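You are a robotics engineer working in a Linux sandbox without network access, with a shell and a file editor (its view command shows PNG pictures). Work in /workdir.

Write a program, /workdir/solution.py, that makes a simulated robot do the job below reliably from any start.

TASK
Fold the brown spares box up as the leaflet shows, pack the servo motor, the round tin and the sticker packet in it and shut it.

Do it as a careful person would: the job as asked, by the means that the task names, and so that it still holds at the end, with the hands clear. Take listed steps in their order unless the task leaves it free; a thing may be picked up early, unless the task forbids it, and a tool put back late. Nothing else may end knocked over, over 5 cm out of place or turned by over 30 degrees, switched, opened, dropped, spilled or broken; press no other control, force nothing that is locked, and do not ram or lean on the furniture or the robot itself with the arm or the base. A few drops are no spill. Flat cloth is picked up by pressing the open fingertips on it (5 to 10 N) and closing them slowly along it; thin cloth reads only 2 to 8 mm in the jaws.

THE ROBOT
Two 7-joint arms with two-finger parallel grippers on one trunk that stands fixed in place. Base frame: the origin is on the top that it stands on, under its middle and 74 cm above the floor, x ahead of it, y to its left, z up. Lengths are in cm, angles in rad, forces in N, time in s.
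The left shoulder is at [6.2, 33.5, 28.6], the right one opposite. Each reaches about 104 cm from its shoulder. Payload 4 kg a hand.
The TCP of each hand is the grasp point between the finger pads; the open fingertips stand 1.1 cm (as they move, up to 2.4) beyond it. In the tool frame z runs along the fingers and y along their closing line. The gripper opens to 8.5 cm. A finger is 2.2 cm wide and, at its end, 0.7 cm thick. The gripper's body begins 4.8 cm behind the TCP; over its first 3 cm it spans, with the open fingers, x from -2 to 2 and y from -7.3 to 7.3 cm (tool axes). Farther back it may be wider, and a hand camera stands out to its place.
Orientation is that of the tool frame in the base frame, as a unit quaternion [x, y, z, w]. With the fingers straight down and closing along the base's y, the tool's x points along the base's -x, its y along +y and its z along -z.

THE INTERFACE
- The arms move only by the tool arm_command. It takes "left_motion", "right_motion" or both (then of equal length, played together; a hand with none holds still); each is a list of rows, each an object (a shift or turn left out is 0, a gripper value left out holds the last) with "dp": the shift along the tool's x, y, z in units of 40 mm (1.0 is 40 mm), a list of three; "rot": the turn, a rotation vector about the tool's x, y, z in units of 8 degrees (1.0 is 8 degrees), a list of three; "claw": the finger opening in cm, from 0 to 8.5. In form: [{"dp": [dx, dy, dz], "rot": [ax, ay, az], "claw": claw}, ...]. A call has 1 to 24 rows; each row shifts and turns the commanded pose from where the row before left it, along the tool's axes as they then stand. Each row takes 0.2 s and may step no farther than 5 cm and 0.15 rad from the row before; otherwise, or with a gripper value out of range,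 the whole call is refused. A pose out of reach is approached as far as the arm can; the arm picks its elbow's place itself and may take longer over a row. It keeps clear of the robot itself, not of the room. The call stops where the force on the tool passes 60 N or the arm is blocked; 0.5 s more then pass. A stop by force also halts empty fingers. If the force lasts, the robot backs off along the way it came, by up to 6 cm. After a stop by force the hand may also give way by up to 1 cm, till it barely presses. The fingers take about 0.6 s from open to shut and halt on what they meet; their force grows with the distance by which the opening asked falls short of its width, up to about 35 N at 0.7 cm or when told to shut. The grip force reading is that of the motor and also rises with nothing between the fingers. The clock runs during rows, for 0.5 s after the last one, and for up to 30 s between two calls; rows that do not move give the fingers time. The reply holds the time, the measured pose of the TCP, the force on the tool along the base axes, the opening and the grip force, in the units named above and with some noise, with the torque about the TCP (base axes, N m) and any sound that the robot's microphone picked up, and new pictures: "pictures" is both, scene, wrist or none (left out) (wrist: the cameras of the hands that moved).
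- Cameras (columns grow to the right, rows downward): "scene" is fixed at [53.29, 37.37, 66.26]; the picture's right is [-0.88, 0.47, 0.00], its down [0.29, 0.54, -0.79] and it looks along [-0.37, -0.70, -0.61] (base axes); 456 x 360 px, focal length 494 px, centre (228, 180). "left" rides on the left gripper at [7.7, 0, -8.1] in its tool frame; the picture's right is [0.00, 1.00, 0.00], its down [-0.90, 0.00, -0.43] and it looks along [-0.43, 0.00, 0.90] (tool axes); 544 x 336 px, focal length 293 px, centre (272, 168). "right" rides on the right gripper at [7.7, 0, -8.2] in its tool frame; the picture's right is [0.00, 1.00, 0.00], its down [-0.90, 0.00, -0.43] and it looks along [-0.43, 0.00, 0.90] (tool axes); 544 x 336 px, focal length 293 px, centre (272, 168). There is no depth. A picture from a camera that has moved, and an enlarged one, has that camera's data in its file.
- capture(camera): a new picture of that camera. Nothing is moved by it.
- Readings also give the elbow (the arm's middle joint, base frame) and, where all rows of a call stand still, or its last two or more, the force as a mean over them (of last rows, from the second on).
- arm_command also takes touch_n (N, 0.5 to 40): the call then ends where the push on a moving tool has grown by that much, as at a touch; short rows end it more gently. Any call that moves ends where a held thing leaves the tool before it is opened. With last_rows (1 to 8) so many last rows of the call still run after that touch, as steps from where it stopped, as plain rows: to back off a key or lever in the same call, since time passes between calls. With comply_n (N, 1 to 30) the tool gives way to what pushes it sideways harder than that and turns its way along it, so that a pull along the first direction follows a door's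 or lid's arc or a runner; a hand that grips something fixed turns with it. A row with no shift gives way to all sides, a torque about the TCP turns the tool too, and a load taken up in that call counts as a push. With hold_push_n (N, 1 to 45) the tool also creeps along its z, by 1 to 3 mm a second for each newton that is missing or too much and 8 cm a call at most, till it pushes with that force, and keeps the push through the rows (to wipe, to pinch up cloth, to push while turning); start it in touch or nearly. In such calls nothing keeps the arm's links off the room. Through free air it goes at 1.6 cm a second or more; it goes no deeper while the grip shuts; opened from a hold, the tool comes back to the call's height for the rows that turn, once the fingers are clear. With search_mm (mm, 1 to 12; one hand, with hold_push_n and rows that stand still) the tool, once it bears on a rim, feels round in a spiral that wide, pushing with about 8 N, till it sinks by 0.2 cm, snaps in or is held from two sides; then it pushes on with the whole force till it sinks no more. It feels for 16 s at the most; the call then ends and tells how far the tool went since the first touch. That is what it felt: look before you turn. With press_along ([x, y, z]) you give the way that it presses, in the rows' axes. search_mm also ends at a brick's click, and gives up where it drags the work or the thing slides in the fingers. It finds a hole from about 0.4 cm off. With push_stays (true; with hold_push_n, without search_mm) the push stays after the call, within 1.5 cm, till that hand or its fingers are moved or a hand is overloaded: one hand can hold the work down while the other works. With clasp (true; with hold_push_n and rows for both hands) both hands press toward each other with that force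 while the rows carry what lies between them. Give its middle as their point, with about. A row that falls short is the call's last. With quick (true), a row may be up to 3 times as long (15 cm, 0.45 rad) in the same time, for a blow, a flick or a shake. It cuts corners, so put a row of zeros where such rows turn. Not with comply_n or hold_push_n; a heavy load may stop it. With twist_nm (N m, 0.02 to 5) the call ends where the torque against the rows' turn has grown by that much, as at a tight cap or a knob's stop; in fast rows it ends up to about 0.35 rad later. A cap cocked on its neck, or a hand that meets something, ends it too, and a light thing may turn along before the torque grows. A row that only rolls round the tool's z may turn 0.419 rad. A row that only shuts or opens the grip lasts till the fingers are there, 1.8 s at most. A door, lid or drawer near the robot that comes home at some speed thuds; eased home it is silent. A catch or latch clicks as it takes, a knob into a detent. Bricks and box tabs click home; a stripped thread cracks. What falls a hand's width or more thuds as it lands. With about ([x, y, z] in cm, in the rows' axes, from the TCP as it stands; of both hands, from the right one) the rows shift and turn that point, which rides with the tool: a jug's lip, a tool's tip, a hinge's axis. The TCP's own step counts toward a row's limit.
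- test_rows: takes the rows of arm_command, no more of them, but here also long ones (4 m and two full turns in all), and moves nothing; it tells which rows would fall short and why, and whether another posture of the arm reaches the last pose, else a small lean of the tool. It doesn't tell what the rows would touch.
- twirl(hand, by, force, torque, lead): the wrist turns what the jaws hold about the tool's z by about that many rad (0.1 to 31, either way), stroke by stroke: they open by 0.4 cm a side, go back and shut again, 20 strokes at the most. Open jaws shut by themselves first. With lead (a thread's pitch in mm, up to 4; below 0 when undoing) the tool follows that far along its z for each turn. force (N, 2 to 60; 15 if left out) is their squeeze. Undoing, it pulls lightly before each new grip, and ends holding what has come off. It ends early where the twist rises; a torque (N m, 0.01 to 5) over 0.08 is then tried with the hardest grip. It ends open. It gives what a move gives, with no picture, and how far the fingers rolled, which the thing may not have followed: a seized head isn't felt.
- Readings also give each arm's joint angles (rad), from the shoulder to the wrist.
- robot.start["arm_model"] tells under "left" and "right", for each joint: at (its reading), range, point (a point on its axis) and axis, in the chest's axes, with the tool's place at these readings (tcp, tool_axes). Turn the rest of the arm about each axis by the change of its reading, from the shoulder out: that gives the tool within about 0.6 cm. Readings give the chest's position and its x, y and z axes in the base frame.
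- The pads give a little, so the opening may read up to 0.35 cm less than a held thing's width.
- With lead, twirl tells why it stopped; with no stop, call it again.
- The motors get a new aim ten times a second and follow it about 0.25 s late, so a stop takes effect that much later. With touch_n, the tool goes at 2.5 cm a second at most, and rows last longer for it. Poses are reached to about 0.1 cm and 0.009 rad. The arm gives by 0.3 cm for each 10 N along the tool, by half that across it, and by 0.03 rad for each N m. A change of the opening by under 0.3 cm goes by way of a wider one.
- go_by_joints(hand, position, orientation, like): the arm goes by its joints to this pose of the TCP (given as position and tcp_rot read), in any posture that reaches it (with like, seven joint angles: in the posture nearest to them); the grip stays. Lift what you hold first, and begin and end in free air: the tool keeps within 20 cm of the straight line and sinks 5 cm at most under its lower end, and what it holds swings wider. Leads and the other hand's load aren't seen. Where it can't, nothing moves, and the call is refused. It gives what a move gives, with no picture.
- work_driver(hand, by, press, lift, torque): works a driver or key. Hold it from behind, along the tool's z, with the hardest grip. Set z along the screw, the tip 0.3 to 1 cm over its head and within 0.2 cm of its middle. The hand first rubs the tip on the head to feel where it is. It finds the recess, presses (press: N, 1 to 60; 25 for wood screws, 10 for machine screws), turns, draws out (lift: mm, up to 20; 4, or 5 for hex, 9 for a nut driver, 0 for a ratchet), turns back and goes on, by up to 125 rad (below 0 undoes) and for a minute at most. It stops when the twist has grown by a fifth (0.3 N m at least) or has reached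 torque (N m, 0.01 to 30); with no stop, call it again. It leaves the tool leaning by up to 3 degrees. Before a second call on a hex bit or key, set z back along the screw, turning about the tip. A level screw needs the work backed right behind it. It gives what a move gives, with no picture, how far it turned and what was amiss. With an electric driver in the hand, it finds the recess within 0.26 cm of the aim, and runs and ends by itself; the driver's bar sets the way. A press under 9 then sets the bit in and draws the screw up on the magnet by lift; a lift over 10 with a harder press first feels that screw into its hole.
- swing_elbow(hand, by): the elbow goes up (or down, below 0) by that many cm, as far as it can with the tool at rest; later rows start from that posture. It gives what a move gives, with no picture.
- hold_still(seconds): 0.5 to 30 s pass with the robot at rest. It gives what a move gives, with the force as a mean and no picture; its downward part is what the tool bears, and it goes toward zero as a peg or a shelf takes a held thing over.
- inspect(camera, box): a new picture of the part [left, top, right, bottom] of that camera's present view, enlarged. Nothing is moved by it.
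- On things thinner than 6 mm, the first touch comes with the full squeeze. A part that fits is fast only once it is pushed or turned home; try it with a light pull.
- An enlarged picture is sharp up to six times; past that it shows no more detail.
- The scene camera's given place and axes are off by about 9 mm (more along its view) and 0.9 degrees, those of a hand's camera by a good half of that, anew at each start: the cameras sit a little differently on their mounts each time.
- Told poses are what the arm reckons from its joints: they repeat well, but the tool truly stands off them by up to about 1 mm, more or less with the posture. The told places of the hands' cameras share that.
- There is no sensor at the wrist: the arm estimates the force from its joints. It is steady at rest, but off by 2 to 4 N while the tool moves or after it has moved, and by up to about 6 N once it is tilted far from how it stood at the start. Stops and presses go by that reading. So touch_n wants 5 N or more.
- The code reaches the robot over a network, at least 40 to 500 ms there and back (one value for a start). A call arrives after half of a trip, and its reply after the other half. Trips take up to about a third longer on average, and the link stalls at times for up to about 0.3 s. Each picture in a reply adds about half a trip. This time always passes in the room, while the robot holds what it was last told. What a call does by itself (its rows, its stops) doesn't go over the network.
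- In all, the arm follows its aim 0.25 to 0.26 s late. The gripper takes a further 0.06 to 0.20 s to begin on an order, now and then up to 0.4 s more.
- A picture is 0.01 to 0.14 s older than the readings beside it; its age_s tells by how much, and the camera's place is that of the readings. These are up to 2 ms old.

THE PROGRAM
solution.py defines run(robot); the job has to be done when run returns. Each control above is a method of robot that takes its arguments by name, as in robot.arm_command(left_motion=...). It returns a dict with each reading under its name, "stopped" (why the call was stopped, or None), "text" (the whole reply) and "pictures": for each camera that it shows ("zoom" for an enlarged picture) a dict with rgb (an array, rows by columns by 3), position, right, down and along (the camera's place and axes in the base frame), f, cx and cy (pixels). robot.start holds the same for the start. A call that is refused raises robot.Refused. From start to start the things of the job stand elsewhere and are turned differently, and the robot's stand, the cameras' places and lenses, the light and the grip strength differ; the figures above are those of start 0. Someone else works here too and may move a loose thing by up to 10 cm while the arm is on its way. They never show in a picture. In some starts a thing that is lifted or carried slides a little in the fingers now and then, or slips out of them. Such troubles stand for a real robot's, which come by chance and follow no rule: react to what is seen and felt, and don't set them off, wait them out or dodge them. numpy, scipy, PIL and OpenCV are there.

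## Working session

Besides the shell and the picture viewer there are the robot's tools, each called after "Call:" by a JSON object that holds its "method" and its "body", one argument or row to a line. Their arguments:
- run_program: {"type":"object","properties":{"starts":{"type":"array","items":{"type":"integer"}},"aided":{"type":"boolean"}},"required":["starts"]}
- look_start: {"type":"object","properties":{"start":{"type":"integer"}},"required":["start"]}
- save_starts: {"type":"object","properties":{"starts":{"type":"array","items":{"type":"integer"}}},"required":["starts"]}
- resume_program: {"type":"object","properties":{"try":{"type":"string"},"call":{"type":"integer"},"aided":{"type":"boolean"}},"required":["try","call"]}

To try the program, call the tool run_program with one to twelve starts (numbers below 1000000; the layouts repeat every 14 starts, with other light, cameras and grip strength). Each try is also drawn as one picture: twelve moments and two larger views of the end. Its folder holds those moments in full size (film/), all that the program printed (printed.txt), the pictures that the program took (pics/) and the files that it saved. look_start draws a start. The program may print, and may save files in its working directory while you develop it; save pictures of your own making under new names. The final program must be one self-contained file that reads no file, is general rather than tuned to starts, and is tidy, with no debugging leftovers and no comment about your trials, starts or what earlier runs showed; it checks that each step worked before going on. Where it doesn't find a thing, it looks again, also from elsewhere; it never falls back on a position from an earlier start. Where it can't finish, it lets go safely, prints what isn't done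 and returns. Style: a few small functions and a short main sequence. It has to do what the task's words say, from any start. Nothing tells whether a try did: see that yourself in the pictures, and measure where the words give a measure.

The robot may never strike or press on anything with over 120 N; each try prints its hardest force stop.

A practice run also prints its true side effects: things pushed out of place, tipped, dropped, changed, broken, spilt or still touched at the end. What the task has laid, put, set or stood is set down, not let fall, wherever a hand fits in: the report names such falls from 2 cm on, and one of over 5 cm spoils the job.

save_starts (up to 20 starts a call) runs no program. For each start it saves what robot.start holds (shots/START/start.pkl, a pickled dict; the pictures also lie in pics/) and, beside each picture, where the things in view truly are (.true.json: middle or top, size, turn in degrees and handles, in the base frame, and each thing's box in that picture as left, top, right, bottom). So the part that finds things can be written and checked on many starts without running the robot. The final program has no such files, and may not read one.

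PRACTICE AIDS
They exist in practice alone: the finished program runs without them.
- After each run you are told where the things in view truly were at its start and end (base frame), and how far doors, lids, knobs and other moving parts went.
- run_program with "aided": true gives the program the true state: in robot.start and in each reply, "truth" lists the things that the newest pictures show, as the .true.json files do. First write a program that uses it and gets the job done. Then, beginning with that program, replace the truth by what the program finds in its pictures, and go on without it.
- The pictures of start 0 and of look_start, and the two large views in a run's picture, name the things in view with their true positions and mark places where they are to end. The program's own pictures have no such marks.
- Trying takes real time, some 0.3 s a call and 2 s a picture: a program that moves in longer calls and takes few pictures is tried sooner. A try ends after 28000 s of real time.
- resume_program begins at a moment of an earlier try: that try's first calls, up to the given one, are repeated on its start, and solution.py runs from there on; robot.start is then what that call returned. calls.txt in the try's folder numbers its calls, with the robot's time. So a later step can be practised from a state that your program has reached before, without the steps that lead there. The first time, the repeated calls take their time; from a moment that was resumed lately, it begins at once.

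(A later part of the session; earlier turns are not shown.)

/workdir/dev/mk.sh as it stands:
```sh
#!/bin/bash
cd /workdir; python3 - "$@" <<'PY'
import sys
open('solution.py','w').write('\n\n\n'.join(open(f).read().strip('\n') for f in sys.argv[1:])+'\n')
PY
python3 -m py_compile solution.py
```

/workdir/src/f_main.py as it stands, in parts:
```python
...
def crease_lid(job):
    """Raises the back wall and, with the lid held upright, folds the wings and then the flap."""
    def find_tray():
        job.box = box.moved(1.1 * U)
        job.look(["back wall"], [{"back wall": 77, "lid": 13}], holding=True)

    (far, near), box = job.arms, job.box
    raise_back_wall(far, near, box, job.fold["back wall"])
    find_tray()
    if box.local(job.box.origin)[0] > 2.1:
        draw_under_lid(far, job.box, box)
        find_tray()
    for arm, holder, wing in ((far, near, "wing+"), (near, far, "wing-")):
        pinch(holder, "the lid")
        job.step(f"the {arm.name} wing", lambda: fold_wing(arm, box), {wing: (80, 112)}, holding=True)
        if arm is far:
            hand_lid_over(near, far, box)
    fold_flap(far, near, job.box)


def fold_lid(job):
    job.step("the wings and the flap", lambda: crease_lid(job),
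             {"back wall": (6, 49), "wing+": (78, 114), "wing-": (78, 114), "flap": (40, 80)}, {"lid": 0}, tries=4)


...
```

```bash
cd /workdir; sed -i 's/{"back wall": (6, 49), /{"back wall": (20, 49), /; s/job.box.origin)\[0\] > 2.1:/job.box.origin)[0] > 1.8:/' src/f_main.py; dev/mk.sh src/[a-f]_*.py; rm -rf dev/src_v7; cp -r src dev/src_v7; wc -l solution.py; awk 'length>120' solution.py | wc -l; grep -nE "open\(|pickle|truth|print\(|#" solution.py; md5sum solution.py
```

```text
1407 solution.py
0
21:FEET = np.array([(6, -33, 0), (0, 0, 0), (6, 33, 0)])  # of the near arm, the trunk and the far arm
28:# ---------------------------------------------------------------- geometry
129:# ---------------------------------------------------------------- arms
303:# ---------------------------------------------------------------- the card's shape
311:# name: (parent, crease's place in the parent, direction in the parent, outline as (from the crease, along it))
366:# ---------------------------------------------------------------- seeing
370:BOARD, BOARD_SLOPE = (8.7, 21, 27.5), slope(122.3)  # the leaflet's half depth, half width and height
596:# ---------------------------------------------------------------- folding the tray
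758:    for z in (2.6, 3, 3.4):  # the hand rises as it shuts, since the tabs have to ride up on the floor
786:# ---------------------------------------------------------------- folding the lid
953:# ---------------------------------------------------------------- room to work
1046:    azimuth, turning = room.edge.azimuth / 2, abs(room.edge.azimuth) / 2 + 5  # from as usual to square with the edge
1051:# ---------------------------------------------------------------- packing
1182:# ---------------------------------------------------------------- the job
1405:            print(f"Not done: {', '.join(list(stages)[done:])} ({trouble}).")
1407:    print("The box is folded, packed and shut.")
e69c66671c1c0c58a896c4dac01b4964  solution.py
```

Call:
{"method": "run_program", "body": {
  "starts": [306,307,308,309,310,311,312,313,314,315,316,317]
}}

```text
start 306: the program ran to its end; ended at 1106 s after 413 calls; force stops 0; side effects: none; picture: runs/081_start306/film.png
truly, at the start (base frame, cm): brown spares box middle [29.9, -25.9, 0.1], turned 60.0 degrees; servo motor middle [37.1, -48.5, 1.0], turned 53.0 degrees; brown spares box inside top [29.8, -25.8, 0.2], turned 60.0 degrees; round tin middle [18.7, -43.1, 1.0], turned 145.0 degrees; sticker packet middle [20.6, -51.9, 0.9], turned -57.0 degrees; brown spares box inner wall middle [43.6, -33.9, 0.1], turned to -0.0 degrees (shut 90.0, open 0.0); brown spares box left front ear middle [33.2, -40.3, 0.1], turned to -0.0 degrees (shut 90.0, open 0.0); brown spares box right back ear middle [26.6, -11.6, 0.1], turned to 0.0 degrees (shut 90.0, open 0.0); brown spares box right side middle [35.3, -16.6, 0.1], turned to -0.0 degrees (shut 90.0, open 0.0); brown spares box wall top middle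 [41.1, -32.5, 0.1], turned to -0.0 degrees (shut 90.0, open 0.0); brown spares box front wall middle [38.6, -31.0, 0.1], turned to -0.0 degrees (shut 90.0, open 0.0); brown spares box right front ear middle [44.0, -21.7, 0.1], turned to -0.0 degrees (shut 90.0, open 0.0); brown spares box right lid wing middle [17.3, -7.2, 0.1], turned to 0.0 degrees (shut 90.0, open 0.0); brown spares box left side middle [24.4, -35.2, 0.1], turned to -0.0 degrees (shut 90.0, open 0.0); brown spares box back wall middle [21.1, -20.8, 0.1], turned to -0.0 degrees (shut 90.0, open 0.0); red t-shirt middle [22.5, 19.8, 2.6], its own corners (two of the hem, then the upper outer ends) [[28.0, 22.1, 0.6], [25.4, 17.4, 0.2], [21.6, 23.1, 0.1], [22.6, 5.2, 0.7]], the middle of its top edge [18.5, 16.0, 0.2], 20% lying open
truly, at the end (base frame, cm): brown spares box right lid wing middle [36.1, -8.1, 3.3], turned to 89.7 degrees (shut 90.0, open 0.0); brown spares box left lid wing middle [36.0, -23.3, 3.3], turned to 97.4 degrees (shut 90.0, open 0.0); brown spares box right side middle [36.3, -7.7, 2.8], turned to 89.3 degrees (shut 90.0, open 0.0); brown spares box left side middle [36.2, -24.0, 2.8], turned to 89.6 degrees (shut 90.0, open 0.0); brown spares box lid middle [35.7, -15.9, 5.4], turned to 92.4 degrees (shut 90.0, open 0.0); brown spares box wall top middle [43.5, -15.9, 5.4], turned to 91.5 degrees (shut 90.0, open 0.0); brown spares box back wall middle [28.7, -15.8, 2.8], turned to 87.8 degrees (shut 90.0, open 0.0); brown spares box lid flap middle [42.9, -15.9, 3.1], turned to 87.5 degrees (shut 90.0, open 0.0); red t-shirt middle [22.5, 19.8, 2.6], its own corners (two of the hem, then the upper outer ends) [[28.0, 22.1, 0.6], [25.4, 17.4, 0.2], [21.6, 23.1, 0.1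], [22.6, 5.2, 0.7]], the middle of its top edge [18.5, 16.0, 0.2], 20% lying open; brown spares box inner wall middle [43.2, -15.9, 2.8], turned to 87.7 degrees (shut 90.0, open 0.0); brown spares box front wall middle [43.7, -15.9, 2.8], turned to 89.5 degrees (shut 90.0, open 0.0)
truly, parts that move: brown spares box inner wall turns from 90 (shut) to 0 (open) degrees: -0 at the start, -0 to 132.1 on the way, 87.7 at the end; brown spares box left front ear turns from 90 (shut) to 0 (open) degrees: -0 at the start, -24.2 to 158.1 on the way, 89.6 at the end; brown spares box right back ear turns from 90 (shut) to 0 (open) degrees: 0 at the start, -17.2 to 160.2 on the way, 89.5 at the end; brown spares box right side turns from 90 (shut) to 0 (open) degrees: -0 at the start, -0 to 145.3 on the way, 89.3 at the end; brown spares box wall top turns from 90 (shut) to 0 (open) degrees: -0 at the start, -0 to 92.7 on the way, 91.5 at the end; brown spares box front wall turns from 90 (shut) to 0 (open) degrees: -0 at the start, -0 to 90.5 on the way, 89.5 at the end; brown spares box right front ear turns from 90 (shut) to 0 (open) degrees: -0 at the start, -17.2 to 160.1 on the way, 89.6 at the end; brown spares box right lid wing turns from 90 (shut) to 0 (open) degrees: 0 at the start, 0 to 153.2 on the way, 89.7 at the end
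The box is folded, packed and shut.

start 307: the program ran to its end; ended at 71 s after 28 calls; force stops 0; side effects: none; picture: runs/081_start307/film.png
truly, at the start (base frame, cm): brown spares box middle [30.7, -26.9, 0.1], turned 109.0 degrees; servo motor middle [39.0, -50.0, 1.0], turned 110.0 degrees; brown spares box inside top [30.6, -27.0, 0.2], turned 109.0 degrees; round tin middle [28.7, -47.3, 1.0], turned -131.0 degrees; sticker packet middle [19.2, -50.5, 0.9], turned -15.0 degrees; brown spares box right front ear middle [36.8, -13.5, 0.1], turned to -0.0 degrees (shut 90.0, open 0.0); brown spares box right side middle [27.2, -16.8, 0.1], turned to -0.0 degrees (shut 90.0, open 0.0); brown spares box left side middle [34.2, -37.1, 0.1], turned to -0.0 degrees (shut 90.0, open 0.0); brown spares box inner wall middle [45.7, -21.8, 0.1], turned to -0.0 degrees (shut 90.0, open 0.0); brown spares box wall top middle [43.0, -22.7, 0.1], turned to -0.0 degrees (shut 90.0, open 0.0); red t-shirt middle [22.5, 19.8, 2.6], its own corners (two of the hem, then the upper outer ends) [[28.0, 22.1, 0.6], [25.4, 17.4, 0.2], [21.6, 23.1, 0.1], [22.6, 5.2, 0.7]], the middle of its top edge [18.5, 16.0, 0.2], 20% lying open; brown spares box front wall middle [40.3, -23.6, 0.1], turned to -0.0 degrees (shut 90.0, open 0.0); brown spares box left back ear middle [24.7, -40.3, 0.1], turned to 0.0 degrees (shut 90.0, open 0.0); brown spares box left front ear middle [43.8, -33.8, 0.1], turned to -0.0 degrees (shut 90.0, open 0.0); brown spares box right back ear middle [17.7, -20.1, 0.1], turned to 0.0 degrees (shut 90.0, open 0.0); brown spares box left lid wing middle [14.8, -42.8, 0.1], turned to 0.0 degrees (shut 90.0, open 0.0)
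truly, at the end (base frame, cm): brown spares box middle [30.7, -26.9, 0.1], turned 109.0 degrees; servo motor middle [39.0, -50.0, 1.0], turned 110.0 degrees; brown spares box inside top [30.6, -27.0, 0.2], turned 109.0 degrees; round tin middle [28.7, -47.3, 1.0], turned -131.0 degrees; sticker packet middle [19.2, -50.5, 0.9], turned -15.0 degrees; brown spares box left side middle [34.2, -37.1, 0.1], turned to -0.0 degrees (shut 90.0, open 0.0); brown spares box left back ear middle [24.7, -40.3, 0.1], turned to 0.0 degrees (shut 90.0, open 0.0); brown spares box back wall middle [21.1, -30.2, 0.1], turned to -0.0 degrees (shut 90.0, open 0.0); brown spares box left front ear middle [43.8, -33.8, 0.1], turned to -0.0 degrees (shut 90.0, open 0.0); red t-shirt middle [22.5, 19.8, 2.6], its own corners (two of the hem, then the upper outer ends) [[28.0, 22.1, 0.6], [25.4, 17.4, 0.2], [21.6, 23.1, 0.1], [22.6, 5.2, 0.7]], the middle of its top edge [18.5, 16.0, 0.2], 20% lying open; brown spares box front wall middle [40.3, -23.6, 0.1], turned to -0.0 degrees (shut 90.0, open 0.0); brown spares box left lid wing middle [14.8, -42.8, 0.1], turned to 0.0 degrees (shut 90.0, open 0.0); brown spares box right front ear middle [36.8, -13.5, 0.1], turned to -0.0 degrees (shut 90.0, open 0.0); brown spares box wall top middle [43.0, -22.7, 0.1], turned to -0.0 degrees (shut 90.0, open 0.0); brown spares box lid middle [11.9, -33.4, 0.1], turned to 0.0 degrees (shut 90.0, open 0.0); brown spares box right side middle [27.2, -16.8, 0.1], turned to -0.0 degrees (shut 90.0, open 0.0)
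truly, parts that move: brown spares box right front ear turns from 90 (shut) to 0 (open) degrees: -0 at the start, -0 to -0 on the way, -0 at the end; brown spares box right side turns from 90 (shut) to 0 (open) degrees: -0 at the start, -0 to -0 on the way, -0 at the end; brown spares box left side turns from 90 (shut) to 0 (open) degrees: -0 at the start, -0 to -0 on the way, -0 at the end; brown spares box inner wall turns from 90 (shut) to 0 (open) degrees: -0 at the start, -0 to -0 on the way, -0 at the end; brown spares box wall top turns from 90 (shut) to 0 (open) degrees: -0 at the start, -0 to -0 on the way, -0 at the end; brown spares box front wall turns from 90 (shut) to 0 (open) degrees: -0 at the start, -0 to -0 on the way, -0 at the end; brown spares box left back ear turns from 90 (shut) to 0 (open) degrees: 0 at the start, 0 to 0 on the way, 0 at the end; brown spares box left front ear turns from 90 (shut) to 0 (open) degrees: -0 at the start, -0 to -0 on the way, -0 at the end
Not done: laying the card out, folding the tray, folding the lid, packing, shutting the box (the flat box is not seen clearly).

start 308: the program ran to its end; ended at 1011 s after 401 calls; force stops 0; side effects: none; picture: runs/081_start308/film.png
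truly, at the start (base frame, cm): brown spares box middle [29.2, -21.8, 0.1], turned 103.0 degrees; servo motor middle [26.9, -43.4, 1.0], turned 102.0 degrees; brown spares box inside top [29.0, -21.9, 0.2], turned 103.0 degrees; round tin middle [38.1, -45.8, 1.0], turned -90.0 degrees; sticker packet middle [18.6, -44.9, 0.9], turned 147.0 degrees; brown spares box right front ear middle [36.7, -9.1, 0.1], turned to -0.0 degrees (shut 90.0, open 0.0); brown spares box inner wall middle [44.6, -18.3, 0.1], turned to -0.0 degrees (shut 90.0, open 0.0); brown spares box wall top middle [41.8, -19.0, 0.1], turned to -0.0 degrees (shut 90.0, open 0.0); brown spares box front wall middle [39.0, -19.6, 0.1], turned to -0.0 degrees (shut 90.0, open 0.0); brown spares box right side middle [26.8, -11.4, 0.1], turned to -0.0 degrees (shut 90.0, open 0.0); brown spares box left front ear middle [41.4, -30.0, 0.1], turned to -0.0 degrees (shut 90.0, open 0.0); brown spares box left side middle [31.5, -32.3, 0.1], turned to -0.0 degrees (shut 90.0, open 0.0); brown spares box right back ear middle [17.0, -13.6, 0.1], turned to 0.0 degrees (shut 90.0, open 0.0); brown spares box back wall middle [19.3, -24.1, 0.1], turned to -0.0 degrees (shut 90.0, open 0.0); brown spares box left back ear middle [21.7, -34.5, 0.1], turned to 0.0 degrees (shut 90.0, open 0.0)
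truly, at the end (base frame, cm): brown spares box left lid wing middle [36.5, -24.3, 3.3], turned to 93.4 degrees (shut 90.0, open 0.0); brown spares box right lid wing middle [36.7, -9.1, 3.3], turned to 94.1 degrees (shut 90.0, open 0.0); brown spares box left side middle [36.7, -24.8, 2.8], turned to 89.7 degrees (shut 90.0, open 0.0); brown spares box right side middle [37.0, -8.6, 2.8], turned to 90.5 degrees (shut 90.0, open 0.0); brown spares box lid middle [36.3, -16.7, 5.3], turned to 92.9 degrees (shut 90.0, open 0.0); brown spares box back wall middle [29.3, -16.6, 2.8], turned to 87.8 degrees (shut 90.0, open 0.0); brown spares box wall top middle [44.1, -16.8, 5.4], turned to 92.1 degrees (shut 90.0, open 0.0); brown spares box lid flap middle [43.5, -16.8, 3.0], turned to 86.9 degrees (shut 90.0, open 0.0); brown spares box inner wall middle [43.8, -16.8, 2.8], turned to 87.1 degrees (shut 90.0, open 0.0); brown spares box front wall middle [44.3, -16.8, 2.8], turned to 89.5 degrees (shut 90.0, open 0.0); red t-shirt middle [22.5, 24.8, 2.6], its own corners (two of the hem, then the upper outer ends) [[28.0, 27.1, 0.6], [25.4, 22.4, 0.2], [21.6, 28.1, 0.1], [22.6, 10.2, 0.7]], the middle of its top edge [18.5, 21.0, 0.2], 20% lying open
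truly, parts that move: brown spares box right front ear turns from 90 (shut) to 0 (open) degrees: -0 at the start, -22.3 to 157.8 on the way, 89.6 at the end; brown spares box inner wall turns from 90 (shut) to 0 (open) degrees: -0 at the start, -0.1 to 136.5 on the way, 87.1 at the end; brown spares box wall top turns from 90 (shut) to 0 (open) degrees: -0 at the start, -0.1 to 93 on the way, 92.1 at the end; brown spares box front wall turns from 90 (shut) to 0 (open) degrees: -0 at the start, -0.1 to 90.5 on the way, 89.5 at the end; brown spares box right side turns from 90 (shut) to 0 (open) degrees: -0 at the start, -0 to 147 on the way, 90.5 at the end; brown spares box left front ear turns from 90 (shut) to 0 (open) degrees: -0 at the start, -19.5 to 159.6 on the way, 89.6 at the end; brown spares box left side turns from 90 (shut) to 0 (open) degrees: -0 at the start, -0 to 146 on the way, 89.7 at the end; brown spares box right back ear turns from 90 (shut) to 0 (open) degrees: 0 at the start, -22.2 to 158.4 on the way, 89.5 at the end
The box is folded, packed and shut.

start 309: the program ran to its end; ended at 954 s after 389 calls; force stops 0; side effects: none; picture: runs/081_start309/film.png
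truly, at the start (base frame, cm): brown spares box middle [25.2, -27.7, 0.1], turned 110.0 degrees; servo motor middle [40.3, -48.0, 1.0], turned -19.0 degrees; brown spares box inside top [25.1, -27.7, 0.2], turned 110.0 degrees; round tin middle [30.9, -51.2, 1.0], turned -116.0 degrees; sticker packet middle [19.1, -51.6, 0.9], turned -176.0 degrees; brown spares box right front ear middle [31.1, -14.2, 0.1], turned to -0.0 degrees (shut 90.0, open 0.0); brown spares box inner wall middle [40.1, -22.3, 0.1], turned to -0.0 degrees (shut 90.0, open 0.0); brown spares box wall top middle [37.5, -23.3, 0.1], turned to -0.0 degrees (shut 90.0, open 0.0); brown spares box left front ear middle [38.4, -34.3, 0.1], turned to -0.0 degrees (shut 90.0, open 0.0); brown spares box front wall middle [34.7, -24.3, 0.1], turned to -0.0 degrees (shut 90.0, open 0.0); brown spares box right side middle [21.6, -17.6, 0.1], turned to -0.0 degrees (shut 90.0, open 0.0); brown spares box left side middle [28.9, -37.8, 0.1], turned to -0.0 degrees (shut 90.0, open 0.0); red t-shirt middle [22.5, 19.8, 2.6], its own corners (two of the hem, then the upper outer ends) [[28.0, 22.1, 0.6], [25.4, 17.4, 0.2], [21.6, 23.1, 0.1], [22.6, 5.2, 0.7]], the middle of its top edge [18.5, 16.0, 0.2], 20% lying open; brown spares box left back ear middle [19.4, -41.2, 0.1], turned to 0.0 degrees (shut 90.0, open 0.0); brown spares box right back ear middle [12.1, -21.0, 0.1], turned to 0.0 degrees (shut 90.0, open 0.0); brown spares box back wall middle [15.7, -31.1, 0.1], turned to -0.0 degrees (shut 90.0, open 0.0)
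truly, at the end (base frame, cm): brown spares box right lid wing middle [36.8, -8.2, 3.3], turned to 92.7 degrees (shut 90.0, open 0.0); brown spares box left lid wing middle [36.7, -23.5, 3.3], turned to 93.4 degrees (shut 90.0, open 0.0); brown spares box right side middle [37.0, -7.8, 2.8], turned to 89.7 degrees (shut 90.0, open 0.0); brown spares box left side middle [36.9, -24.0, 2.8], turned to 89.6 degrees (shut 90.0, open 0.0); brown spares box lid middle [36.4, -15.9, 5.3], turned to 92.8 degrees (shut 90.0, open 0.0); brown spares box back wall middle [29.4, -15.8, 2.8], turned to 87.8 degrees (shut 90.0, open 0.0); brown spares box wall top middle [44.2, -16.0, 5.4], turned to 89.3 degrees (shut 90.0, open 0.0); red t-shirt middle [22.5, 19.8, 2.6], its own corners (two of the hem, then the upper outer ends) [[28.0, 22.1, 0.6], [25.4, 17.4, 0.2], [21.6, 23.1, 0.1], [22.6, 5.2, 0.7]], the middle of its top edge [18.5, 16.0, 0.2], 20% lying open; brown spares box inner wall middle [43.9, -16.0, 2.8], turned to 89.9 degrees (shut 90.0, open 0.0); brown spares box front wall middle [44.4, -16.0, 2.8], turned to 89.5 degrees (shut 90.0, open 0.0)
truly, parts that move: brown spares box right front ear turns from 90 (shut) to 0 (open) degrees: -0 at the start, -18.6 to 159.8 on the way, 89.6 at the end; brown spares box inner wall turns from 90 (shut) to 0 (open) degrees: -0 at the start, -0 to 121.2 on the way, 89.9 at the end; brown spares box wall top turns from 90 (shut) to 0 (open) degrees: -0 at the start, -0 to 91 on the way, 89.3 at the end; brown spares box left front ear turns from 90 (shut) to 0 (open) degrees: -0 at the start, -18.1 to 159.4 on the way, 89.6 at the end; brown spares box front wall turns from 90 (shut) to 0 (open) degrees: -0 at the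 start, -0.1 to 90.3 on the way, 89.5 at the end; brown spares box right side turns from 90 (shut) to 0 (open) degrees: -0 at the start, -0.1 to 145.7 on the way, 89.7 at the end; brown spares box left side turns from 90 (shut) to 0 (open) degrees: -0 at the start, -0 to 145.6 on the way, 89.6 at the end; brown spares box left back ear turns from 90 (shut) to 0 (open) degrees: 0 at the start, -18.1 to 160.6 on the way, 89.5 at the end
The box is folded, packed and shut.

start 310: the program ran to its end; ended at 986 s after 388 calls; force stops 0; side effects: none; picture: runs/081_start310/film.png
truly, at the start (base frame, cm): brown spares box middle [30.6, -19.0, 0.1], turned 102.0 degrees; servo motor middle [38.6, -39.1, 1.0], turned -164.0 degrees; brown spares box inside top [30.5, -19.0, 0.2], turned 102.0 degrees; round tin middle [29.8, -38.2, 1.0], turned 153.0 degrees; sticker packet middle [17.9, -38.8, 0.9], turned -51.0 degrees; brown spares box inner wall middle [46.1, -15.7, 0.1], turned to -0.0 degrees (shut 90.0, open 0.0); brown spares box right front ear middle [38.3, -6.4, 0.1], turned to -0.0 degrees (shut 90.0, open 0.0); brown spares box wall top middle [43.3, -16.3, 0.1], turned to -0.0 degrees (shut 90.0, open 0.0); brown spares box front wall middle [40.5, -16.9, 0.1], turned to -0.0 degrees (shut 90.0, open 0.0); brown spares box right side middle [28.4, -8.5, 0.1], turned to -0.0 degrees (shut 90.0, open 0.0); brown spares box left front ear middle [42.8, -27.3, 0.1], turned to -0.0 degrees (shut 90.0, open 0.0); brown spares box left side middle [32.9, -29.5, 0.1], turned to -0.0 degrees (shut 90.0, open 0.0); brown spares box left back ear middle [23.0, -31.6, 0.1], turned to 0.0 degrees (shut 90.0, open 0.0); brown spares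 box right back ear middle [18.5, -10.6, 0.1], turned to 0.0 degrees (shut 90.0, open 0.0); brown spares box back wall middle [20.7, -21.1, 0.1], turned to -0.0 degrees (shut 90.0, open 0.0); brown spares box left lid wing middle [12.9, -32.8, 0.1], turned to 0.0 degrees (shut 90.0, open 0.0)
truly, at the end (base frame, cm): brown spares box right lid wing middle [36.5, -8.4, 3.2], turned to 92.1 degrees (shut 90.0, open 0.0); brown spares box left lid wing middle [36.3, -23.6, 3.2], turned to 94.5 degrees (shut 90.0, open 0.0); brown spares box right side middle [36.7, -7.9, 2.8], turned to 89.8 degrees (shut 90.0, open 0.0); brown spares box left side middle [36.5, -24.2, 2.8], turned to 89.6 degrees (shut 90.0, open 0.0); brown spares box lid middle [36.1, -16.0, 5.3], turned to 93.1 degrees (shut 90.0, open 0.0); brown spares box back wall middle [29.1, -15.9, 2.8], turned to 87.8 degrees (shut 90.0, open 0.0); brown spares box wall top middle [43.9, -16.1, 5.4], turned to 90.6 degrees (shut 90.0, open 0.0); brown spares box lid flap middle [43.2, -16.1, 2.9], turned to 86.7 degrees (shut 90.0, open 0.0); brown spares box inner wall middle [43.6, -16.1, 2.8], turned to 88.6 degrees (shut 90.0, open 0.0); brown spares box front wall middle [44.1, -16.1, 2.8], turned to 89.5 degrees (shut 90.0, open 0.0); red t-shirt middle [22.5, 29.8, 2.6], its own corners (two of the hem, then the upper outer ends) [[28.0, 32.1, 0.6], [25.4, 27.4, 0.2], [21.6, 33.1, 0.1], [22.6, 15.2, 0.7]], the middle of its top edge [18.5, 26.0, 0.2], 20% lying open
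truly, parts that move: brown spares box inner wall turns from 90 (shut) to 0 (open) degrees: -0 at the start, -0 to 134.8 on the way, 88.6 at the end; brown spares box right front ear turns from 90 (shut) to 0 (open) degrees: -0 at the start, -18 to 161.2 on the way, 89.6 at the end; brown spares box wall top turns from 90 (shut) to 0 (open) degrees: -0 at the start, -0 to 91.9 on the way, 90.6 at the end; brown spares box front wall turns from 90 (shut) to 0 (open) degrees: -0 at the start, -0.1 to 90.5 on the way, 89.5 at the end; brown spares box right side turns from 90 (shut) to 0 (open) degrees: -0 at the start, -0 to 145.5 on the way, 89.8 at the end; brown spares box left front ear turns from 90 (shut) to 0 (open) degrees: -0 at the start, -26.4 to 156.8 on the way, 89.6 at the end; brown spares box left side turns from 90 (shut) to 0 (open) degrees: -0 at the start, -0 to 148.4 on the way, 89.6 at the end; brown spares box left back ear turns from 90 (shut) to 0 (open) degrees: 0 at the start, -26.4 to 158.2 on the way, 89.5 at the end
The box is folded, packed and shut.

start 311: the program ran to its end; ended at 961 s after 379 calls; force stops 0; side effects: none; picture: runs/081_start311/film.png
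truly, at the start (base frame, cm): brown spares box middle [34.7, -20.5, 0.1], turned 91.0 degrees; servo motor middle [28.8, -41.4, 1.0], turned -92.0 degrees; brown spares box inside top [34.6, -20.5, 0.2], turned 91.0 degrees; round tin middle [37.8, -39.8, 1.0], turned -11.0 degrees; sticker packet middle [17.1, -38.4, 0.9], turned -45.0 degrees; brown spares box right front ear middle [44.6, -9.5, 0.1], turned to -0.0 degrees (shut 90.0, open 0.0); brown spares box inner wall middle [50.5, -20.1, 0.1], turned to -0.0 degrees (shut 90.0, open 0.0); brown spares box wall top middle [47.7, -20.2, 0.1], turned to -0.0 degrees (shut 90.0, open 0.0); brown spares box front wall middle [44.8, -20.2, 0.1], turned to -0.0 degrees (shut 90.0, open 0.0); brown spares box right side middle [34.4, -9.7, 0.1], turned to -0.0 degrees (shut 90.0, open 0.0); brown spares box left side middle [34.9, -31.2, 0.1], turned to -0.0 degrees (shut 90.0, open 0.0); brown spares box left front ear middle [45.1, -31.0, 0.1], turned to -0.0 degrees (shut 90.0, open 0.0); brown spares box right back ear middle [24.4, -10.0, 0.1], turned to 0.0 degrees (shut 90.0, open 0.0); brown spares box left back ear middle [24.9, -31.4, 0.1], turned to 0.0 degrees (shut 90.0, open 0.0); brown spares box back wall middle [24.6, -20.7, 0.1], turned to -0.0 degrees (shut 90.0, open 0.0)
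truly, at the end (base frame, cm): brown spares box left lid wing middle [37.2, -24.3, 3.2], turned to 93.8 degrees (shut 90.0, open 0.0); brown spares box right lid wing middle [37.1, -9.0, 3.2], turned to 92.2 degrees (shut 90.0, open 0.0); brown spares box left side middle [37.5, -24.8, 2.8], turned to 89.4 degrees (shut 90.0, open 0.0); brown spares box right side middle [37.3, -8.6, 2.8], turned to 90.2 degrees (shut 90.0, open 0.0); brown spares box lid middle [36.9, -16.7, 5.3], turned to 93.2 degrees (shut 90.0, open 0.0); brown spares box back wall middle [29.8, -16.7, 2.8], turned to 87.8 degrees (shut 90.0, open 0.0); brown spares box wall top middle [44.7, -16.6, 5.4], turned to 92.3 degrees (shut 90.0, open 0.0); brown spares box lid flap middle [44.0, -16.6, 2.9], turned to 86.7 degrees (shut 90.0, open 0.0); brown spares box inner wall middle [44.4, -16.6, 2.8], turned to 86.9 degrees (shut 90.0, open 0.0); brown spares box front wall middle [44.9, -16.6, 2.8], turned to 89.5 degrees (shut 90.0, open 0.0); red t-shirt middle [22.5, 29.8, 2.6], its own corners (two of the hem, then the upper outer ends) [[28.0, 32.1, 0.6], [25.4, 27.4, 0.2], [21.6, 33.1, 0.1], [22.6, 15.2, 0.7]], the middle of its top edge [18.5, 26.0, 0.2], 20% lying open
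truly, parts that move: brown spares box right front ear turns from 90 (shut) to 0 (open) degrees: -0 at the start, -18.6 to 158 on the way, 89.6 at the end; brown spares box inner wall turns from 90 (shut) to 0 (open) degrees: -0 at the start, -0 to 106.3 on the way, 86.9 at the end; brown spares box wall top turns from 90 (shut) to 0 (open) degrees: -0 at the start, -0 to 101.5 on the way, 92.3 at the end; brown spares box front wall turns from 90 (shut) to 0 (open) degrees: -0 at the start, -0.1 to 90.4 on the way, 89.5 at the end; brown spares box right side turns from 90 (shut) to 0 (open) degrees: -0 at the start, -0 to 145.7 on the way, 90.2 at the end; brown spares box left side turns from 90 (shut) to 0 (open) degrees: -0 at the start, -0 to 147 on the way, 89.4 at the end; brown spares box left front ear turns from 90 (shut) to 0 (open) degrees: -0 at the start, -22.3 to 160.2 on the way, 89.6 at the end; brown spares box right back ear turns from 90 (shut) to 0 (open) degrees: 0 at the start, -18.5 to 160.5 on the way, 89.5 at the end
The box is folded, packed and shut.

start 312: the program ran to its end; ended at 1104 s after 400 calls; force stops 0; side effects: none; picture: runs/081_start312/film.png
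truly, at the start (base frame, cm): brown spares box middle [28.9, -22.8, 0.1], turned 98.0 degrees; servo motor middle [41.0, -44.0, 1.0], turned -32.0 degrees; brown spares box inside top [28.7, -22.8, 0.2], turned 98.0 degrees; sticker packet middle [19.0, -42.6, 0.9], turned -50.0 degrees; brown spares box right front ear middle [37.5, -10.8, 0.1], turned to -0.0 degrees (shut 90.0, open 0.0); brown spares box right side middle [27.4, -12.1, 0.1], turned to -0.0 degrees (shut 90.0, open 0.0); brown spares box front wall middle [38.9, -21.4, 0.1], turned to -0.0 degrees (shut 90.0, open 0.0); brown spares box wall top middle [41.7, -21.0, 0.1], turned to -0.0 degrees (shut 90.0, open 0.0); brown spares box inner wall middle [44.6, -20.7, 0.1], turned to -0.0 degrees (shut 90.0, open 0.0); brown spares box right back ear middle [17.5, -13.5, 0.1], turned to 0.0 degrees (shut 90.0, open 0.0); brown spares box back wall middle [18.8, -24.1, 0.1], turned to -0.0 degrees (shut 90.0, open 0.0); brown spares box left front ear middle [40.3, -32.0, 0.1], turned to -0.0 degrees (shut 90.0, open 0.0); brown spares box left side middle [30.3, -33.4, 0.1], turned to -0.0 degrees (shut 90.0, open 0.0); brown spares box right lid wing middle [7.5, -15.8, 0.1], turned to 0.0 degrees (shut 90.0, open 0.0); red t-shirt middle [22.5, 24.8, 2.6], its own corners (two of the hem, then the upper outer ends) [[28.0, 27.1, 0.6], [25.4, 22.4, 0.2], [21.6, 28.1, 0.1], [22.6, 10.2, 0.7]], the middle of its top edge [18.5, 21.0, 0.2], 20% lying open; brown spares box left back ear middle [20.3, -34.7, 0.1], turned to 0.0 degrees (shut 90.0, open 0.0)
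truly, at the end (base frame, cm): brown spares box right lid wing middle [36.9, -8.4, 3.4], turned to 90.8 degrees (shut 90.0, open 0.0); brown spares box left lid wing middle [37.1, -23.7, 3.4], turned to 94.2 degrees (shut 90.0, open 0.0); brown spares box right side middle [37.1, -8.0, 2.8], turned to 89.7 degrees (shut 90.0, open 0.0); brown spares box left side middle [37.3, -24.2, 2.8], turned to 89.2 degrees (shut 90.0, open 0.0); brown spares box lid middle [36.6, -16.1, 5.4], turned to 92.2 degrees (shut 90.0, open 0.0); brown spares box back wall middle [29.6, -16.2, 2.8], turned to 87.7 degrees (shut 90.0, open 0.0); brown spares box wall top middle [44.5, -16.0, 5.4], turned to 89.6 degrees (shut 90.0, open 0.0); brown spares box lid flap middle [43.8, -16.0, 3.2], turned to 87.7 degrees (shut 90.0, open 0.0); brown spares box inner wall middle [44.2, -16.0, 2.8], turned to 89.6 degrees (shut 90.0, open 0.0); brown spares box front wall middle [44.7, -16.0, 2.8], turned to 89.5 degrees (shut 90.0, open 0.0); red t-shirt middle [22.5, 24.8, 2.6], its own corners (two of the hem, then the upper outer ends) [[28.0, 27.1, 0.6], [25.4, 22.4, 0.2], [21.6, 28.1, 0.1], [22.6, 10.2, 0.7]], the middle of its top edge [18.5, 21.0, 0.2], 20% lying open
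truly, parts that move: brown spares box right front ear turns from 90 (shut) to 0 (open) degrees: -0 at the start, -17 to 158.6 on the way, 89.6 at the end; brown spares box right side turns from 90 (shut) to 0 (open) degrees: -0 at the start, -0 to 145.2 on the way, 89.7 at the end; brown spares box front wall turns from 90 (shut) to 0 (open) degrees: -0 at the start, -0 to 90.5 on the way, 89.5 at the end; brown spares box wall top turns from 90 (shut) to 0 (open) degrees: -0 at the start, -0.1 to 91.5 on the way, 89.6 at the end; brown spares box inner wall turns from 90 (shut) to 0 (open) degrees: -0 at the start, -0.1 to 134.1 on the way, 89.6 at the end; brown spares box right back ear turns from 90 (shut) to 0 (open) degrees: 0 at the start, -17 to 162.2 on the way, 89.6 at the end; brown spares box back wall turns from 90 (shut) to 0 (open) degrees: -0 at the start, -3.2 to 90.5 on the way, 87.7 at the end; brown spares box left front ear turns from 90 (shut) to 0 (open) degrees: -0 at the start, -20.6 to 157.5 on the way, 89.6 at the end
The box is folded, packed and shut.

start 313: the program ran to its end; ended at 1176 s after 402 calls; force stops 0; side effects: none; picture: runs/081_start313/film.png
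truly, at the start (base frame, cm): brown spares box middle [26.9, -21.1, 0.1], turned 82.0 degrees; servo motor middle [38.7, -40.2, 1.0], turned 166.0 degrees; brown spares box inside top [26.7, -21.1, 0.2], turned 82.0 degrees; sticker packet middle [21.2, -39.7, 0.9], turned 115.0 degrees; brown spares box right front ear middle [38.4, -11.8, 0.1], turned to -0.0 degrees (shut 90.0, open 0.0); brown spares box inner wall middle [42.6, -23.2, 0.1], turned to -0.0 degrees (shut 90.0, open 0.0); brown spares box wall top middle [39.8, -22.8, 0.1], turned to -0.0 degrees (shut 90.0, open 0.0); brown spares box front wall middle [36.9, -22.4, 0.1], turned to -0.0 degrees (shut 90.0, open 0.0); brown spares box right side middle [28.3, -10.4, 0.1], turned to -0.0 degrees (shut 90.0, open 0.0); brown spares box left front ear middle [35.5, -33.1, 0.1], turned to -0.0 degrees (shut 90.0, open 0.0); brown spares box right back ear middle [18.3, -9.1, 0.1], turned to 0.0 degrees (shut 90.0, open 0.0); brown spares box left side middle [25.4, -31.7, 0.1], turned to -0.0 degrees (shut 90.0, open 0.0); brown spares box back wall middle [16.8, -19.7, 0.1], turned to -0.0 degrees (shut 90.0, open 0.0)
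truly, at the end (base frame, cm): brown spares box left lid wing middle [36.7, -24.1, 3.3], turned to 95.3 degrees (shut 90.0, open 0.0); brown spares box right lid wing middle [36.4, -9.0, 3.3], turned to 93.8 degrees (shut 90.0, open 0.0); brown spares box left side middle [36.9, -24.7, 2.8], turned to 89.6 degrees (shut 90.0, open 0.0); brown spares box right side middle [36.6, -8.5, 2.8], turned to 89.4 degrees (shut 90.0, open 0.0); brown spares box lid middle [36.2, -16.6, 5.4], turned to 92.5 degrees (shut 90.0, open 0.0); brown spares box back wall middle [29.2, -16.7, 2.8], turned to 87.8 degrees (shut 90.0, open 0.0); brown spares box wall top middle [44.0, -16.4, 5.4], turned to 91.0 degrees (shut 90.0, open 0.0); brown spares box lid flap middle [43.4, -16.5, 3.1], turned to 87.3 degrees (shut 90.0, open 0.0); brown spares box inner wall middle [43.8, -16.4, 2.8], turned to 88.2 degrees (shut 90.0, open 0.0); brown spares box front wall middle [44.3, -16.4, 2.8], turned to 89.5 degrees (shut 90.0, open 0.0); red t-shirt middle [22.5, 29.8, 2.6], its own corners (two of the hem, then the upper outer ends) [[28.0, 32.1, 0.6], [25.4, 27.4, 0.2], [21.6, 33.1, 0.1], [22.6, 15.2, 0.7]], the middle of its top edge [18.5, 26.0, 0.2], 20% lying open
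truly, parts that move: brown spares box right front ear turns from 90 (shut) to 0 (open) degrees: -0 at the start, -15 to 159.2 on the way, 89.6 at the end; brown spares box inner wall turns from 90 (shut) to 0 (open) degrees: -0 at the start, -0.1 to 136.5 on the way, 88.2 at the end; brown spares box wall top turns from 90 (shut) to 0 (open) degrees: -0 at the start, -0.1 to 92.3 on the way, 91 at the end; brown spares box front wall turns from 90 (shut) to 0 (open) degrees: -0 at the start, -0.1 to 90.5 on the way, 89.5 at the end; brown spares box right side turns from 90 (shut) to 0 (open) degrees: -0 at the start, -0 to 145.1 on the way, 89.4 at the end; brown spares box left front ear turns from 90 (shut) to 0 (open) degrees: -0 at the start, -20.9 to 160 on the way, 89.6 at the end; brown spares box right back ear turns from 90 (shut) to 0 (open) degrees: 0 at the start, -15 to 160.2 on the way, 89.5 at the end; brown spares box left side turns from 90 (shut) to 0 (open) degrees: -0 at the start, -0 to 146.5 on the way, 89.6 at the end
The box is folded, packed and shut.

start 314: the program ran to its end; ended at 1134 s after 395 calls; force stops 0; side effects: none; picture: runs/081_start314/film.png
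truly, at the start (base frame, cm): brown spares box middle [26.9, -28.7, 0.1], turned 94.0 degrees; servo motor middle [38.4, -49.7, 1.0], turned 115.0 degrees; brown spares box inside top [26.7, -28.7, 0.2], turned 94.0 degrees; round tin middle [28.9, -49.8, 1.0], turned 124.0 degrees; sticker packet middle [20.7, -49.1, 0.9], turned -49.0 degrees; brown spares box left front ear middle [37.8, -38.6, 0.1], turned to -0.0 degrees (shut 90.0, open 0.0); brown spares box left side middle [27.7, -39.4, 0.1], turned to -0.0 degrees (shut 90.0, open 0.0); brown spares box right front ear middle [36.2, -17.2, 0.1], turned to -0.0 degrees (shut 90.0, open 0.0); brown spares box inner wall middle [42.7, -27.5, 0.1], turned to -0.0 degrees (shut 90.0, open 0.0); brown spares box wall top middle [39.8, -27.7, 0.1], turned to -0.0 degrees (shut 90.0, open 0.0); brown spares box front wall middle [36.9, -27.9, 0.1], turned to -0.0 degrees (shut 90.0, open 0.0); brown spares box left back ear middle [17.6, -40.1, 0.1], turned to 0.0 degrees (shut 90.0, open 0.0); brown spares box right side middle [26.0, -17.9, 0.1], turned to -0.0 degrees (shut 90.0, open 0.0)
truly, at the end (base frame, cm): brown spares box middle [36.4, -16.5, 0.1], turned 89.0 degrees; brown spares box left lid wing middle [36.0, -24.0, 3.3], turned to 95.0 degrees (shut 90.0, open 0.0); brown spares box right lid wing middle [36.3, -8.8, 3.3], turned to 91.9 degrees (shut 90.0, open 0.0); brown spares box left side middle [36.2, -24.6, 2.8], turned to 89.5 degrees (shut 90.0, open 0.0); brown spares box right side middle [36.6, -8.3, 2.8], turned to 89.3 degrees (shut 90.0, open 0.0); brown spares box lid middle [35.8, -16.4, 5.4], turned to 92.3 degrees (shut 90.0, open 0.0); brown spares box wall top middle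 [43.6, -16.6, 5.4], turned to 91.1 degrees (shut 90.0, open 0.0); brown spares box back wall middle [28.8, -16.3, 2.8], turned to 87.7 degrees (shut 90.0, open 0.0); brown spares box lid flap middle [43.0, -16.6, 3.2], turned to 87.6 degrees (shut 90.0, open 0.0); red t-shirt middle [22.5, 19.8, 2.6], its own corners (two of the hem, then the upper outer ends) [[28.0, 22.1, 0.6], [25.4, 17.4, 0.2], [21.6, 23.1, 0.1], [22.6, 5.2, 0.7]], the middle of its top edge [18.5, 16.0, 0.2], 20% lying open; brown spares box inner wall middle [43.3, -16.6, 2.8], turned to 88.2 degrees (shut 90.0, open 0.0); brown spares box front wall middle [43.9, -16.6, 2.8], turned to 89.5 degrees (shut 90.0, open 0.0)
truly, parts that move: brown spares box left front ear turns from 90 (shut) to 0 (open) degrees: -0 at the start, -17.7 to 162.1 on the way, 89.6 at the end; brown spares box left side turns from 90 (shut) to 0 (open) degrees: -0 at the start, -0 to 145.4 on the way, 89.5 at the end; brown spares box right front ear turns from 90 (shut) to 0 (open) degrees: -0 at the start, -20.1 to 159.7 on the way, 89.6 at the end; brown spares box inner wall turns from 90 (shut) to 0 (open) degrees: -0 at the start, -0 to 128.4 on the way, 88.2 at the end; brown spares box wall top turns from 90 (shut) to 0 (open) degrees: -0 at the start, -0.1 to 92.1 on the way, 91.1 at the end; brown spares box front wall turns from 90 (shut) to 0 (open) degrees: -0 at the start, -0.1 to 90.5 on the way, 89.5 at the end; brown spares box left back ear turns from 90 (shut) to 0 (open) degrees: 0 at the start, -17.6 to 158.2 on the way, 89.5 at the end; brown spares box right side turns from 90 (shut) to 0 (open) degrees: -0 at the start, -0 to 146.3 on the way, 89.3 at the end
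The box is folded, packed and shut.

start 315: the program ran to its end; ended at 1023 s after 406 calls; force stops 0; side effects: none; picture: runs/081_start315/film.png
truly, at the start (base frame, cm): brown spares box middle [29.0, -25.7, 0.1], turned 117.0 degrees; servo motor middle [38.6, -50.0, 1.0], turned -85.0 degrees; brown spares box inside top [28.9, -25.7, 0.2], turned 117.0 degrees; round tin middle [26.2, -48.5, 1.0], turned 65.0 degrees; brown spares box right front ear middle [33.2, -11.5, 0.1], turned to -0.0 degrees (shut 90.0, open 0.0); brown spares box inner wall middle [43.1, -18.4, 0.1], turned to -0.0 degrees (shut 90.0, open 0.0); brown spares box wall top middle [40.6, -19.7, 0.1], turned to -0.0 degrees (shut 90.0, open 0.0); brown spares box front wall middle [38.0, -21.0, 0.1], turned to -0.0 degrees (shut 90.0, open 0.0); brown spares box right side middle [24.1, -16.1, 0.1], turned to -0.0 degrees (shut 90.0, open 0.0); red t-shirt middle [22.5, 19.8, 2.6], its own corners (two of the hem, then the upper outer ends) [[28.0, 22.1, 0.6], [25.4, 17.4, 0.2], [21.6, 23.1, 0.1], [22.6, 5.2, 0.7]], the middle of its top edge [18.5, 16.0, 0.2], 20% lying open; brown spares box left front ear middle [43.0, -30.6, 0.1], turned to -0.0 degrees (shut 90.0, open 0.0); brown spares box right back ear middle [15.2, -20.7, 0.1], turned to 0.0 degrees (shut 90.0, open 0.0); brown spares box left side middle [33.9, -35.2, 0.1], turned to -0.0 degrees (shut 90.0, open 0.0); brown spares box back wall middle [20.0, -30.3, 0.1], turned to -0.0 degrees (shut 90.0, open 0.0); brown spares box left back ear middle [25.0, -39.8, 0.1], turned to 0.0 degrees (shut 90.0, open 0.0)
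truly, at the end (base frame, cm): brown spares box left lid wing middle [36.9, -24.0, 3.3], turned to 94.2 degrees (shut 90.0, open 0.0); brown spares box right lid wing middle [37.0, -8.7, 3.3], turned to 91.8 degrees (shut 90.0, open 0.0); brown spares box left side middle [37.1, -24.5, 2.8], turned to 89.8 degrees (shut 90.0, open 0.0); brown spares box right side middle [37.2, -8.3, 2.8], turned to 89.6 degrees (shut 90.0, open 0.0); brown spares box lid middle [36.6, -16.4, 5.4], turned to 92.6 degrees (shut 90.0, open 0.0); brown spares box back wall middle [29.6, -16.3, 2.8], turned to 87.8 degrees (shut 90.0, open 0.0); brown spares box wall top middle [44.4, -16.4, 5.4], turned to 91.7 degrees (shut 90.0, open 0.0); red t-shirt middle [22.5, 19.8, 2.6], its own corners (two of the hem, then the upper outer ends) [[28.0, 22.1, 0.6], [25.4, 17.4, 0.2], [21.6, 23.1, 0.1], [22.6, 5.2, 0.7]], the middle of its top edge [18.5, 16.0, 0.2], 20% lying open; brown spares box inner wall middle [44.1, -16.4, 2.8], turned to 87.5 degrees (shut 90.0, open 0.0); brown spares box front wall middle [44.6, -16.4, 2.8], turned to 89.5 degrees (shut 90.0, open 0.0)
truly, parts that move: brown spares box right front ear turns from 90 (shut) to 0 (open) degrees: -0 at the start, -21.3 to 158.9 on the way, 89.6 at the end; brown spares box inner wall turns from 90 (shut) to 0 (open) degrees: -0 at the start, -0 to 136.5 on the way, 87.5 at the end; brown spares box wall top turns from 90 (shut) to 0 (open) degrees: -0 at the start, -0 to 92.7 on the way, 91.7 at the end; brown spares box front wall turns from 90 (shut) to 0 (open) degrees: -0 at the start, -0.1 to 90.5 on the way, 89.5 at the end; brown spares box right side turns from 90 (shut) to 0 (open) degrees: -0 at the start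, -0 to 146.6 on the way, 89.6 at the end; brown spares box left front ear turns from 90 (shut) to 0 (open) degrees: -0 at the start, -22 to 158.7 on the way, 89.6 at the end; brown spares box right back ear turns from 90 (shut) to 0 (open) degrees: 0 at the start, -21.2 to 159.5 on the way, 89.5 at the end; brown spares box left side turns from 90 (shut) to 0 (open) degrees: -0 at the start, -0 to 146.9 on the way, 89.8 at the end
The box is folded, packed and shut.

start 316: the program ran to its end; ended at 1261 s after 523 calls; force stops 0; side effects: none; picture: runs/081_start316/film.png
truly, at the start (base frame, cm): brown spares box middle [19.9, 16.3, 0.1], turned 140.0 degrees; brown spares box inside top [19.8, 16.2, 0.2], turned 140.0 degrees; round tin middle [42.2, 27.6, 1.0], turned 11.0 degrees; sticker packet middle [34.4, 35.1, 0.9], turned 19.0 degrees; leaflet middle [34.3, -7.0, 13.8], turned -139.0 degrees; brown spares box left side middle [28.1, 9.4, 0.1], turned to -0.0 degrees (shut 90.0, open 0.0); brown spares box left back ear middle [21.6, 1.7, 0.1], turned to 0.0 degrees (shut 90.0, open 0.0); brown spares box left front ear middle [34.6, 17.1, 0.1], turned to -0.0 degrees (shut 90.0, open 0.0); brown spares box left lid wing middle [14.3, -5.5, 0.1], turned to 0.0 degrees (shut 90.0, open 0.0); brown spares box back wall middle [13.4, 8.6, 0.1], turned to -0.0 degrees (shut 90.0, open 0.0); brown spares box front wall middle [26.4, 24.0, 0.1], turned to -0.0 degrees (shut 90.0, open 0.0); brown spares box wall top middle [28.3, 26.2, 0.1], turned to -0.0 degrees (shut 90.0, open 0.0); brown spares box inner wall middle [30.1, 28.4, 0.1], turned to -0.0 degrees (shut 90.0, open 0.0); brown spares box lid middle [7.1, 1.1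, 0.1], turned to 0.0 degrees (shut 90.0, open 0.0); brown spares box right side middle [11.7, 23.2, 0.1], turned to -0.0 degrees (shut 90.0, open 0.0); brown spares box right back ear middle [5.2, 15.5, 0.1], turned to 0.0 degrees (shut 90.0, open 0.0)
truly, at the end (base frame, cm): leaflet middle [34.4, -7.2, 13.8], turned -140.0 degrees; brown spares box left lid wing middle [38.5, 15.2, 3.3], turned to 91.7 degrees (shut 90.0, open 0.0); brown spares box right lid wing middle [39.5, 30.4, 3.3], turned to 95.0 degrees (shut 90.0, open 0.0); brown spares box left side middle [38.6, 14.8, 2.8], turned to 89.7 degrees (shut 90.0, open 0.0); brown spares box right side middle [39.7, 30.9, 2.8], turned to 89.6 degrees (shut 90.0, open 0.0); brown spares box lid middle [38.6, 22.9, 5.4], turned to 92.4 degrees (shut 90.0, open 0.0); brown spares box back wall middle [31.6, 23.4, 2.8], turned to 87.8 degrees (shut 90.0, open 0.0); brown spares box wall top middle [46.4, 22.3, 5.4], turned to 90.2 degrees (shut 90.0, open 0.0); brown spares box inner wall middle [46.1, 22.4, 2.8], turned to 89.1 degrees (shut 90.0, open 0.0); brown spares box front wall middle [46.6, 22.3, 2.8], turned to 89.5 degrees (shut 90.0, open 0.0)
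truly, parts that move: brown spares box left side turns from 90 (shut) to 0 (open) degrees: -0 at the start, -0 to 144.8 on the way, 89.7 at the end; brown spares box left back ear turns from 90 (shut) to 0 (open) degrees: 0 at the start, -14.4 to 160.2 on the way, 89.5 at the end; brown spares box left front ear turns from 90 (shut) to 0 (open) degrees: -0 at the start, -14.5 to 163.3 on the way, 89.6 at the end; brown spares box left lid wing turns from 90 (shut) to 0 (open) degrees: 0 at the start, 0 to 156.3 on the way, 91.7 at the end; brown spares box back wall turns from 90 (shut) to 0 (open) degrees: -0 at the start, -3.2 to 90.5 on the way, 87.8 at the end; brown spares box front wall turns from 90 (shut) to 0 (open) degrees: -0 at the start, -0.5 to 89.8 on the way, 89.5 at the end; brown spares box wall top turns from 90 (shut) to 0 (open) degrees: -0 at the start, -0 to 90.6 on the way, 90.2 at the end; brown spares box inner wall turns from 90 (shut) to 0 (open) degrees: -0 at the start, -0 to 107.9 on the way, 89.1 at the end
The box is folded, packed and shut.

start 317: the program ran to its end; ended at 973 s after 389 calls; force stops 0; side effects: none; picture: runs/081_start317/film.png
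truly, at the start (base frame, cm): brown spares box middle [25.9, -15.9, 0.1], turned 106.0 degrees; servo motor middle [33.8, -39.2, 1.0], turned 120.0 degrees; brown spares box inside top [25.8, -15.9, 0.2], turned 106.0 degrees; round tin middle [24.7, -37.4, 1.0], turned 89.0 degrees; sticker packet middle [15.6, -37.3, 0.9], turned 70.0 degrees; brown spares box inner wall middle [41.1, -11.5, 0.1], turned to -0.0 degrees (shut 90.0, open 0.0); brown spares box left front ear middle [38.6, -23.3, 0.1], turned to -0.0 degrees (shut 90.0, open 0.0); brown spares box left side middle [28.9, -26.2, 0.1], turned to -0.0 degrees (shut 90.0, open 0.0); brown spares box wall top middle [38.4, -12.2, 0.1], turned to -0.0 degrees (shut 90.0, open 0.0); brown spares box right front ear middle [32.7, -2.7, 0.1], turned to -0.0 degrees (shut 90.0, open 0.0); brown spares box front wall middle [35.6, -13.0, 0.1], turned to -0.0 degrees (shut 90.0, open 0.0); brown spares box left back ear middle [19.2, -29.0, 0.1], turned to 0.0 degrees (shut 90.0, open 0.0)
truly, at the end (base frame, cm): brown spares box left lid wing middle [36.7, -23.7, 3.3], turned to 93.2 degrees (shut 90.0, open 0.0); brown spares box right lid wing middle [37.4, -8.4, 3.3], turned to 91.9 degrees (shut 90.0, open 0.0); brown spares box left side middle [36.9, -24.2, 2.8], turned to 89.3 degrees (shut 90.0, open 0.0); brown spares box right side middle [37.7, -8.0, 2.8], turned to 89.8 degrees (shut 90.0, open 0.0); brown spares box lid middle [36.7, -16.1, 5.4], turned to 92.6 degrees (shut 90.0, open 0.0); brown spares box back wall middle [29.7, -15.7, 2.8], turned to 87.8 degrees (shut 90.0, open 0.0); brown spares box wall top middle [44.5, -16.5, 5.4], turned to 90.3 degrees (shut 90.0, open 0.0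); brown spares box lid flap middle [43.9, -16.4, 3.1], turned to 87.2 degrees (shut 90.0, open 0.0); brown spares box inner wall middle [44.3, -16.4, 2.8], turned to 88.9 degrees (shut 90.0, open 0.0); brown spares box front wall middle [44.8, -16.5, 2.8], turned to 89.5 degrees (shut 90.0, open 0.0); red t-shirt middle [22.5, 29.8, 2.6], its own corners (two of the hem, then the upper outer ends) [[28.0, 32.1, 0.6], [25.4, 27.4, 0.2], [21.6, 33.1, 0.1], [22.6, 15.2, 0.7]], the middle of its top edge [18.5, 26.0, 0.2], 20% lying open
truly, parts that move: brown spares box inner wall turns from 90 (shut) to 0 (open) degrees: -0 at the start, -0.1 to 133.9 on the way, 88.9 at the end; brown spares box left front ear turns from 90 (shut) to 0 (open) degrees: -0 at the start, -20.5 to 161 on the way, 89.6 at the end; brown spares box left side turns from 90 (shut) to 0 (open) degrees: -0 at the start, -0 to 146.4 on the way, 89.3 at the end; brown spares box wall top turns from 90 (shut) to 0 (open) degrees: -0 at the start, -0.1 to 91.3 on the way, 90.3 at the end; brown spares box right front ear turns from 90 (shut) to 0 (open) degrees: -0 at the start, -18.2 to 158.7 on the way, 89.6 at the end; brown spares box front wall turns from 90 (shut) to 0 (open) degrees: -0 at the start, -0.1 to 90.5 on the way, 89.5 at the end; brown spares box left back ear turns from 90 (shut) to 0 (open) degrees: 0 at the start, -20.4 to 160.6 on the way, 89.5 at the end; brown spares box back wall turns from 90 (shut) to 0 (open) degrees: -0 at the start, -2.9 to 90.5 on the way, 87.8 at the end
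The box is folded, packed and shut.
```

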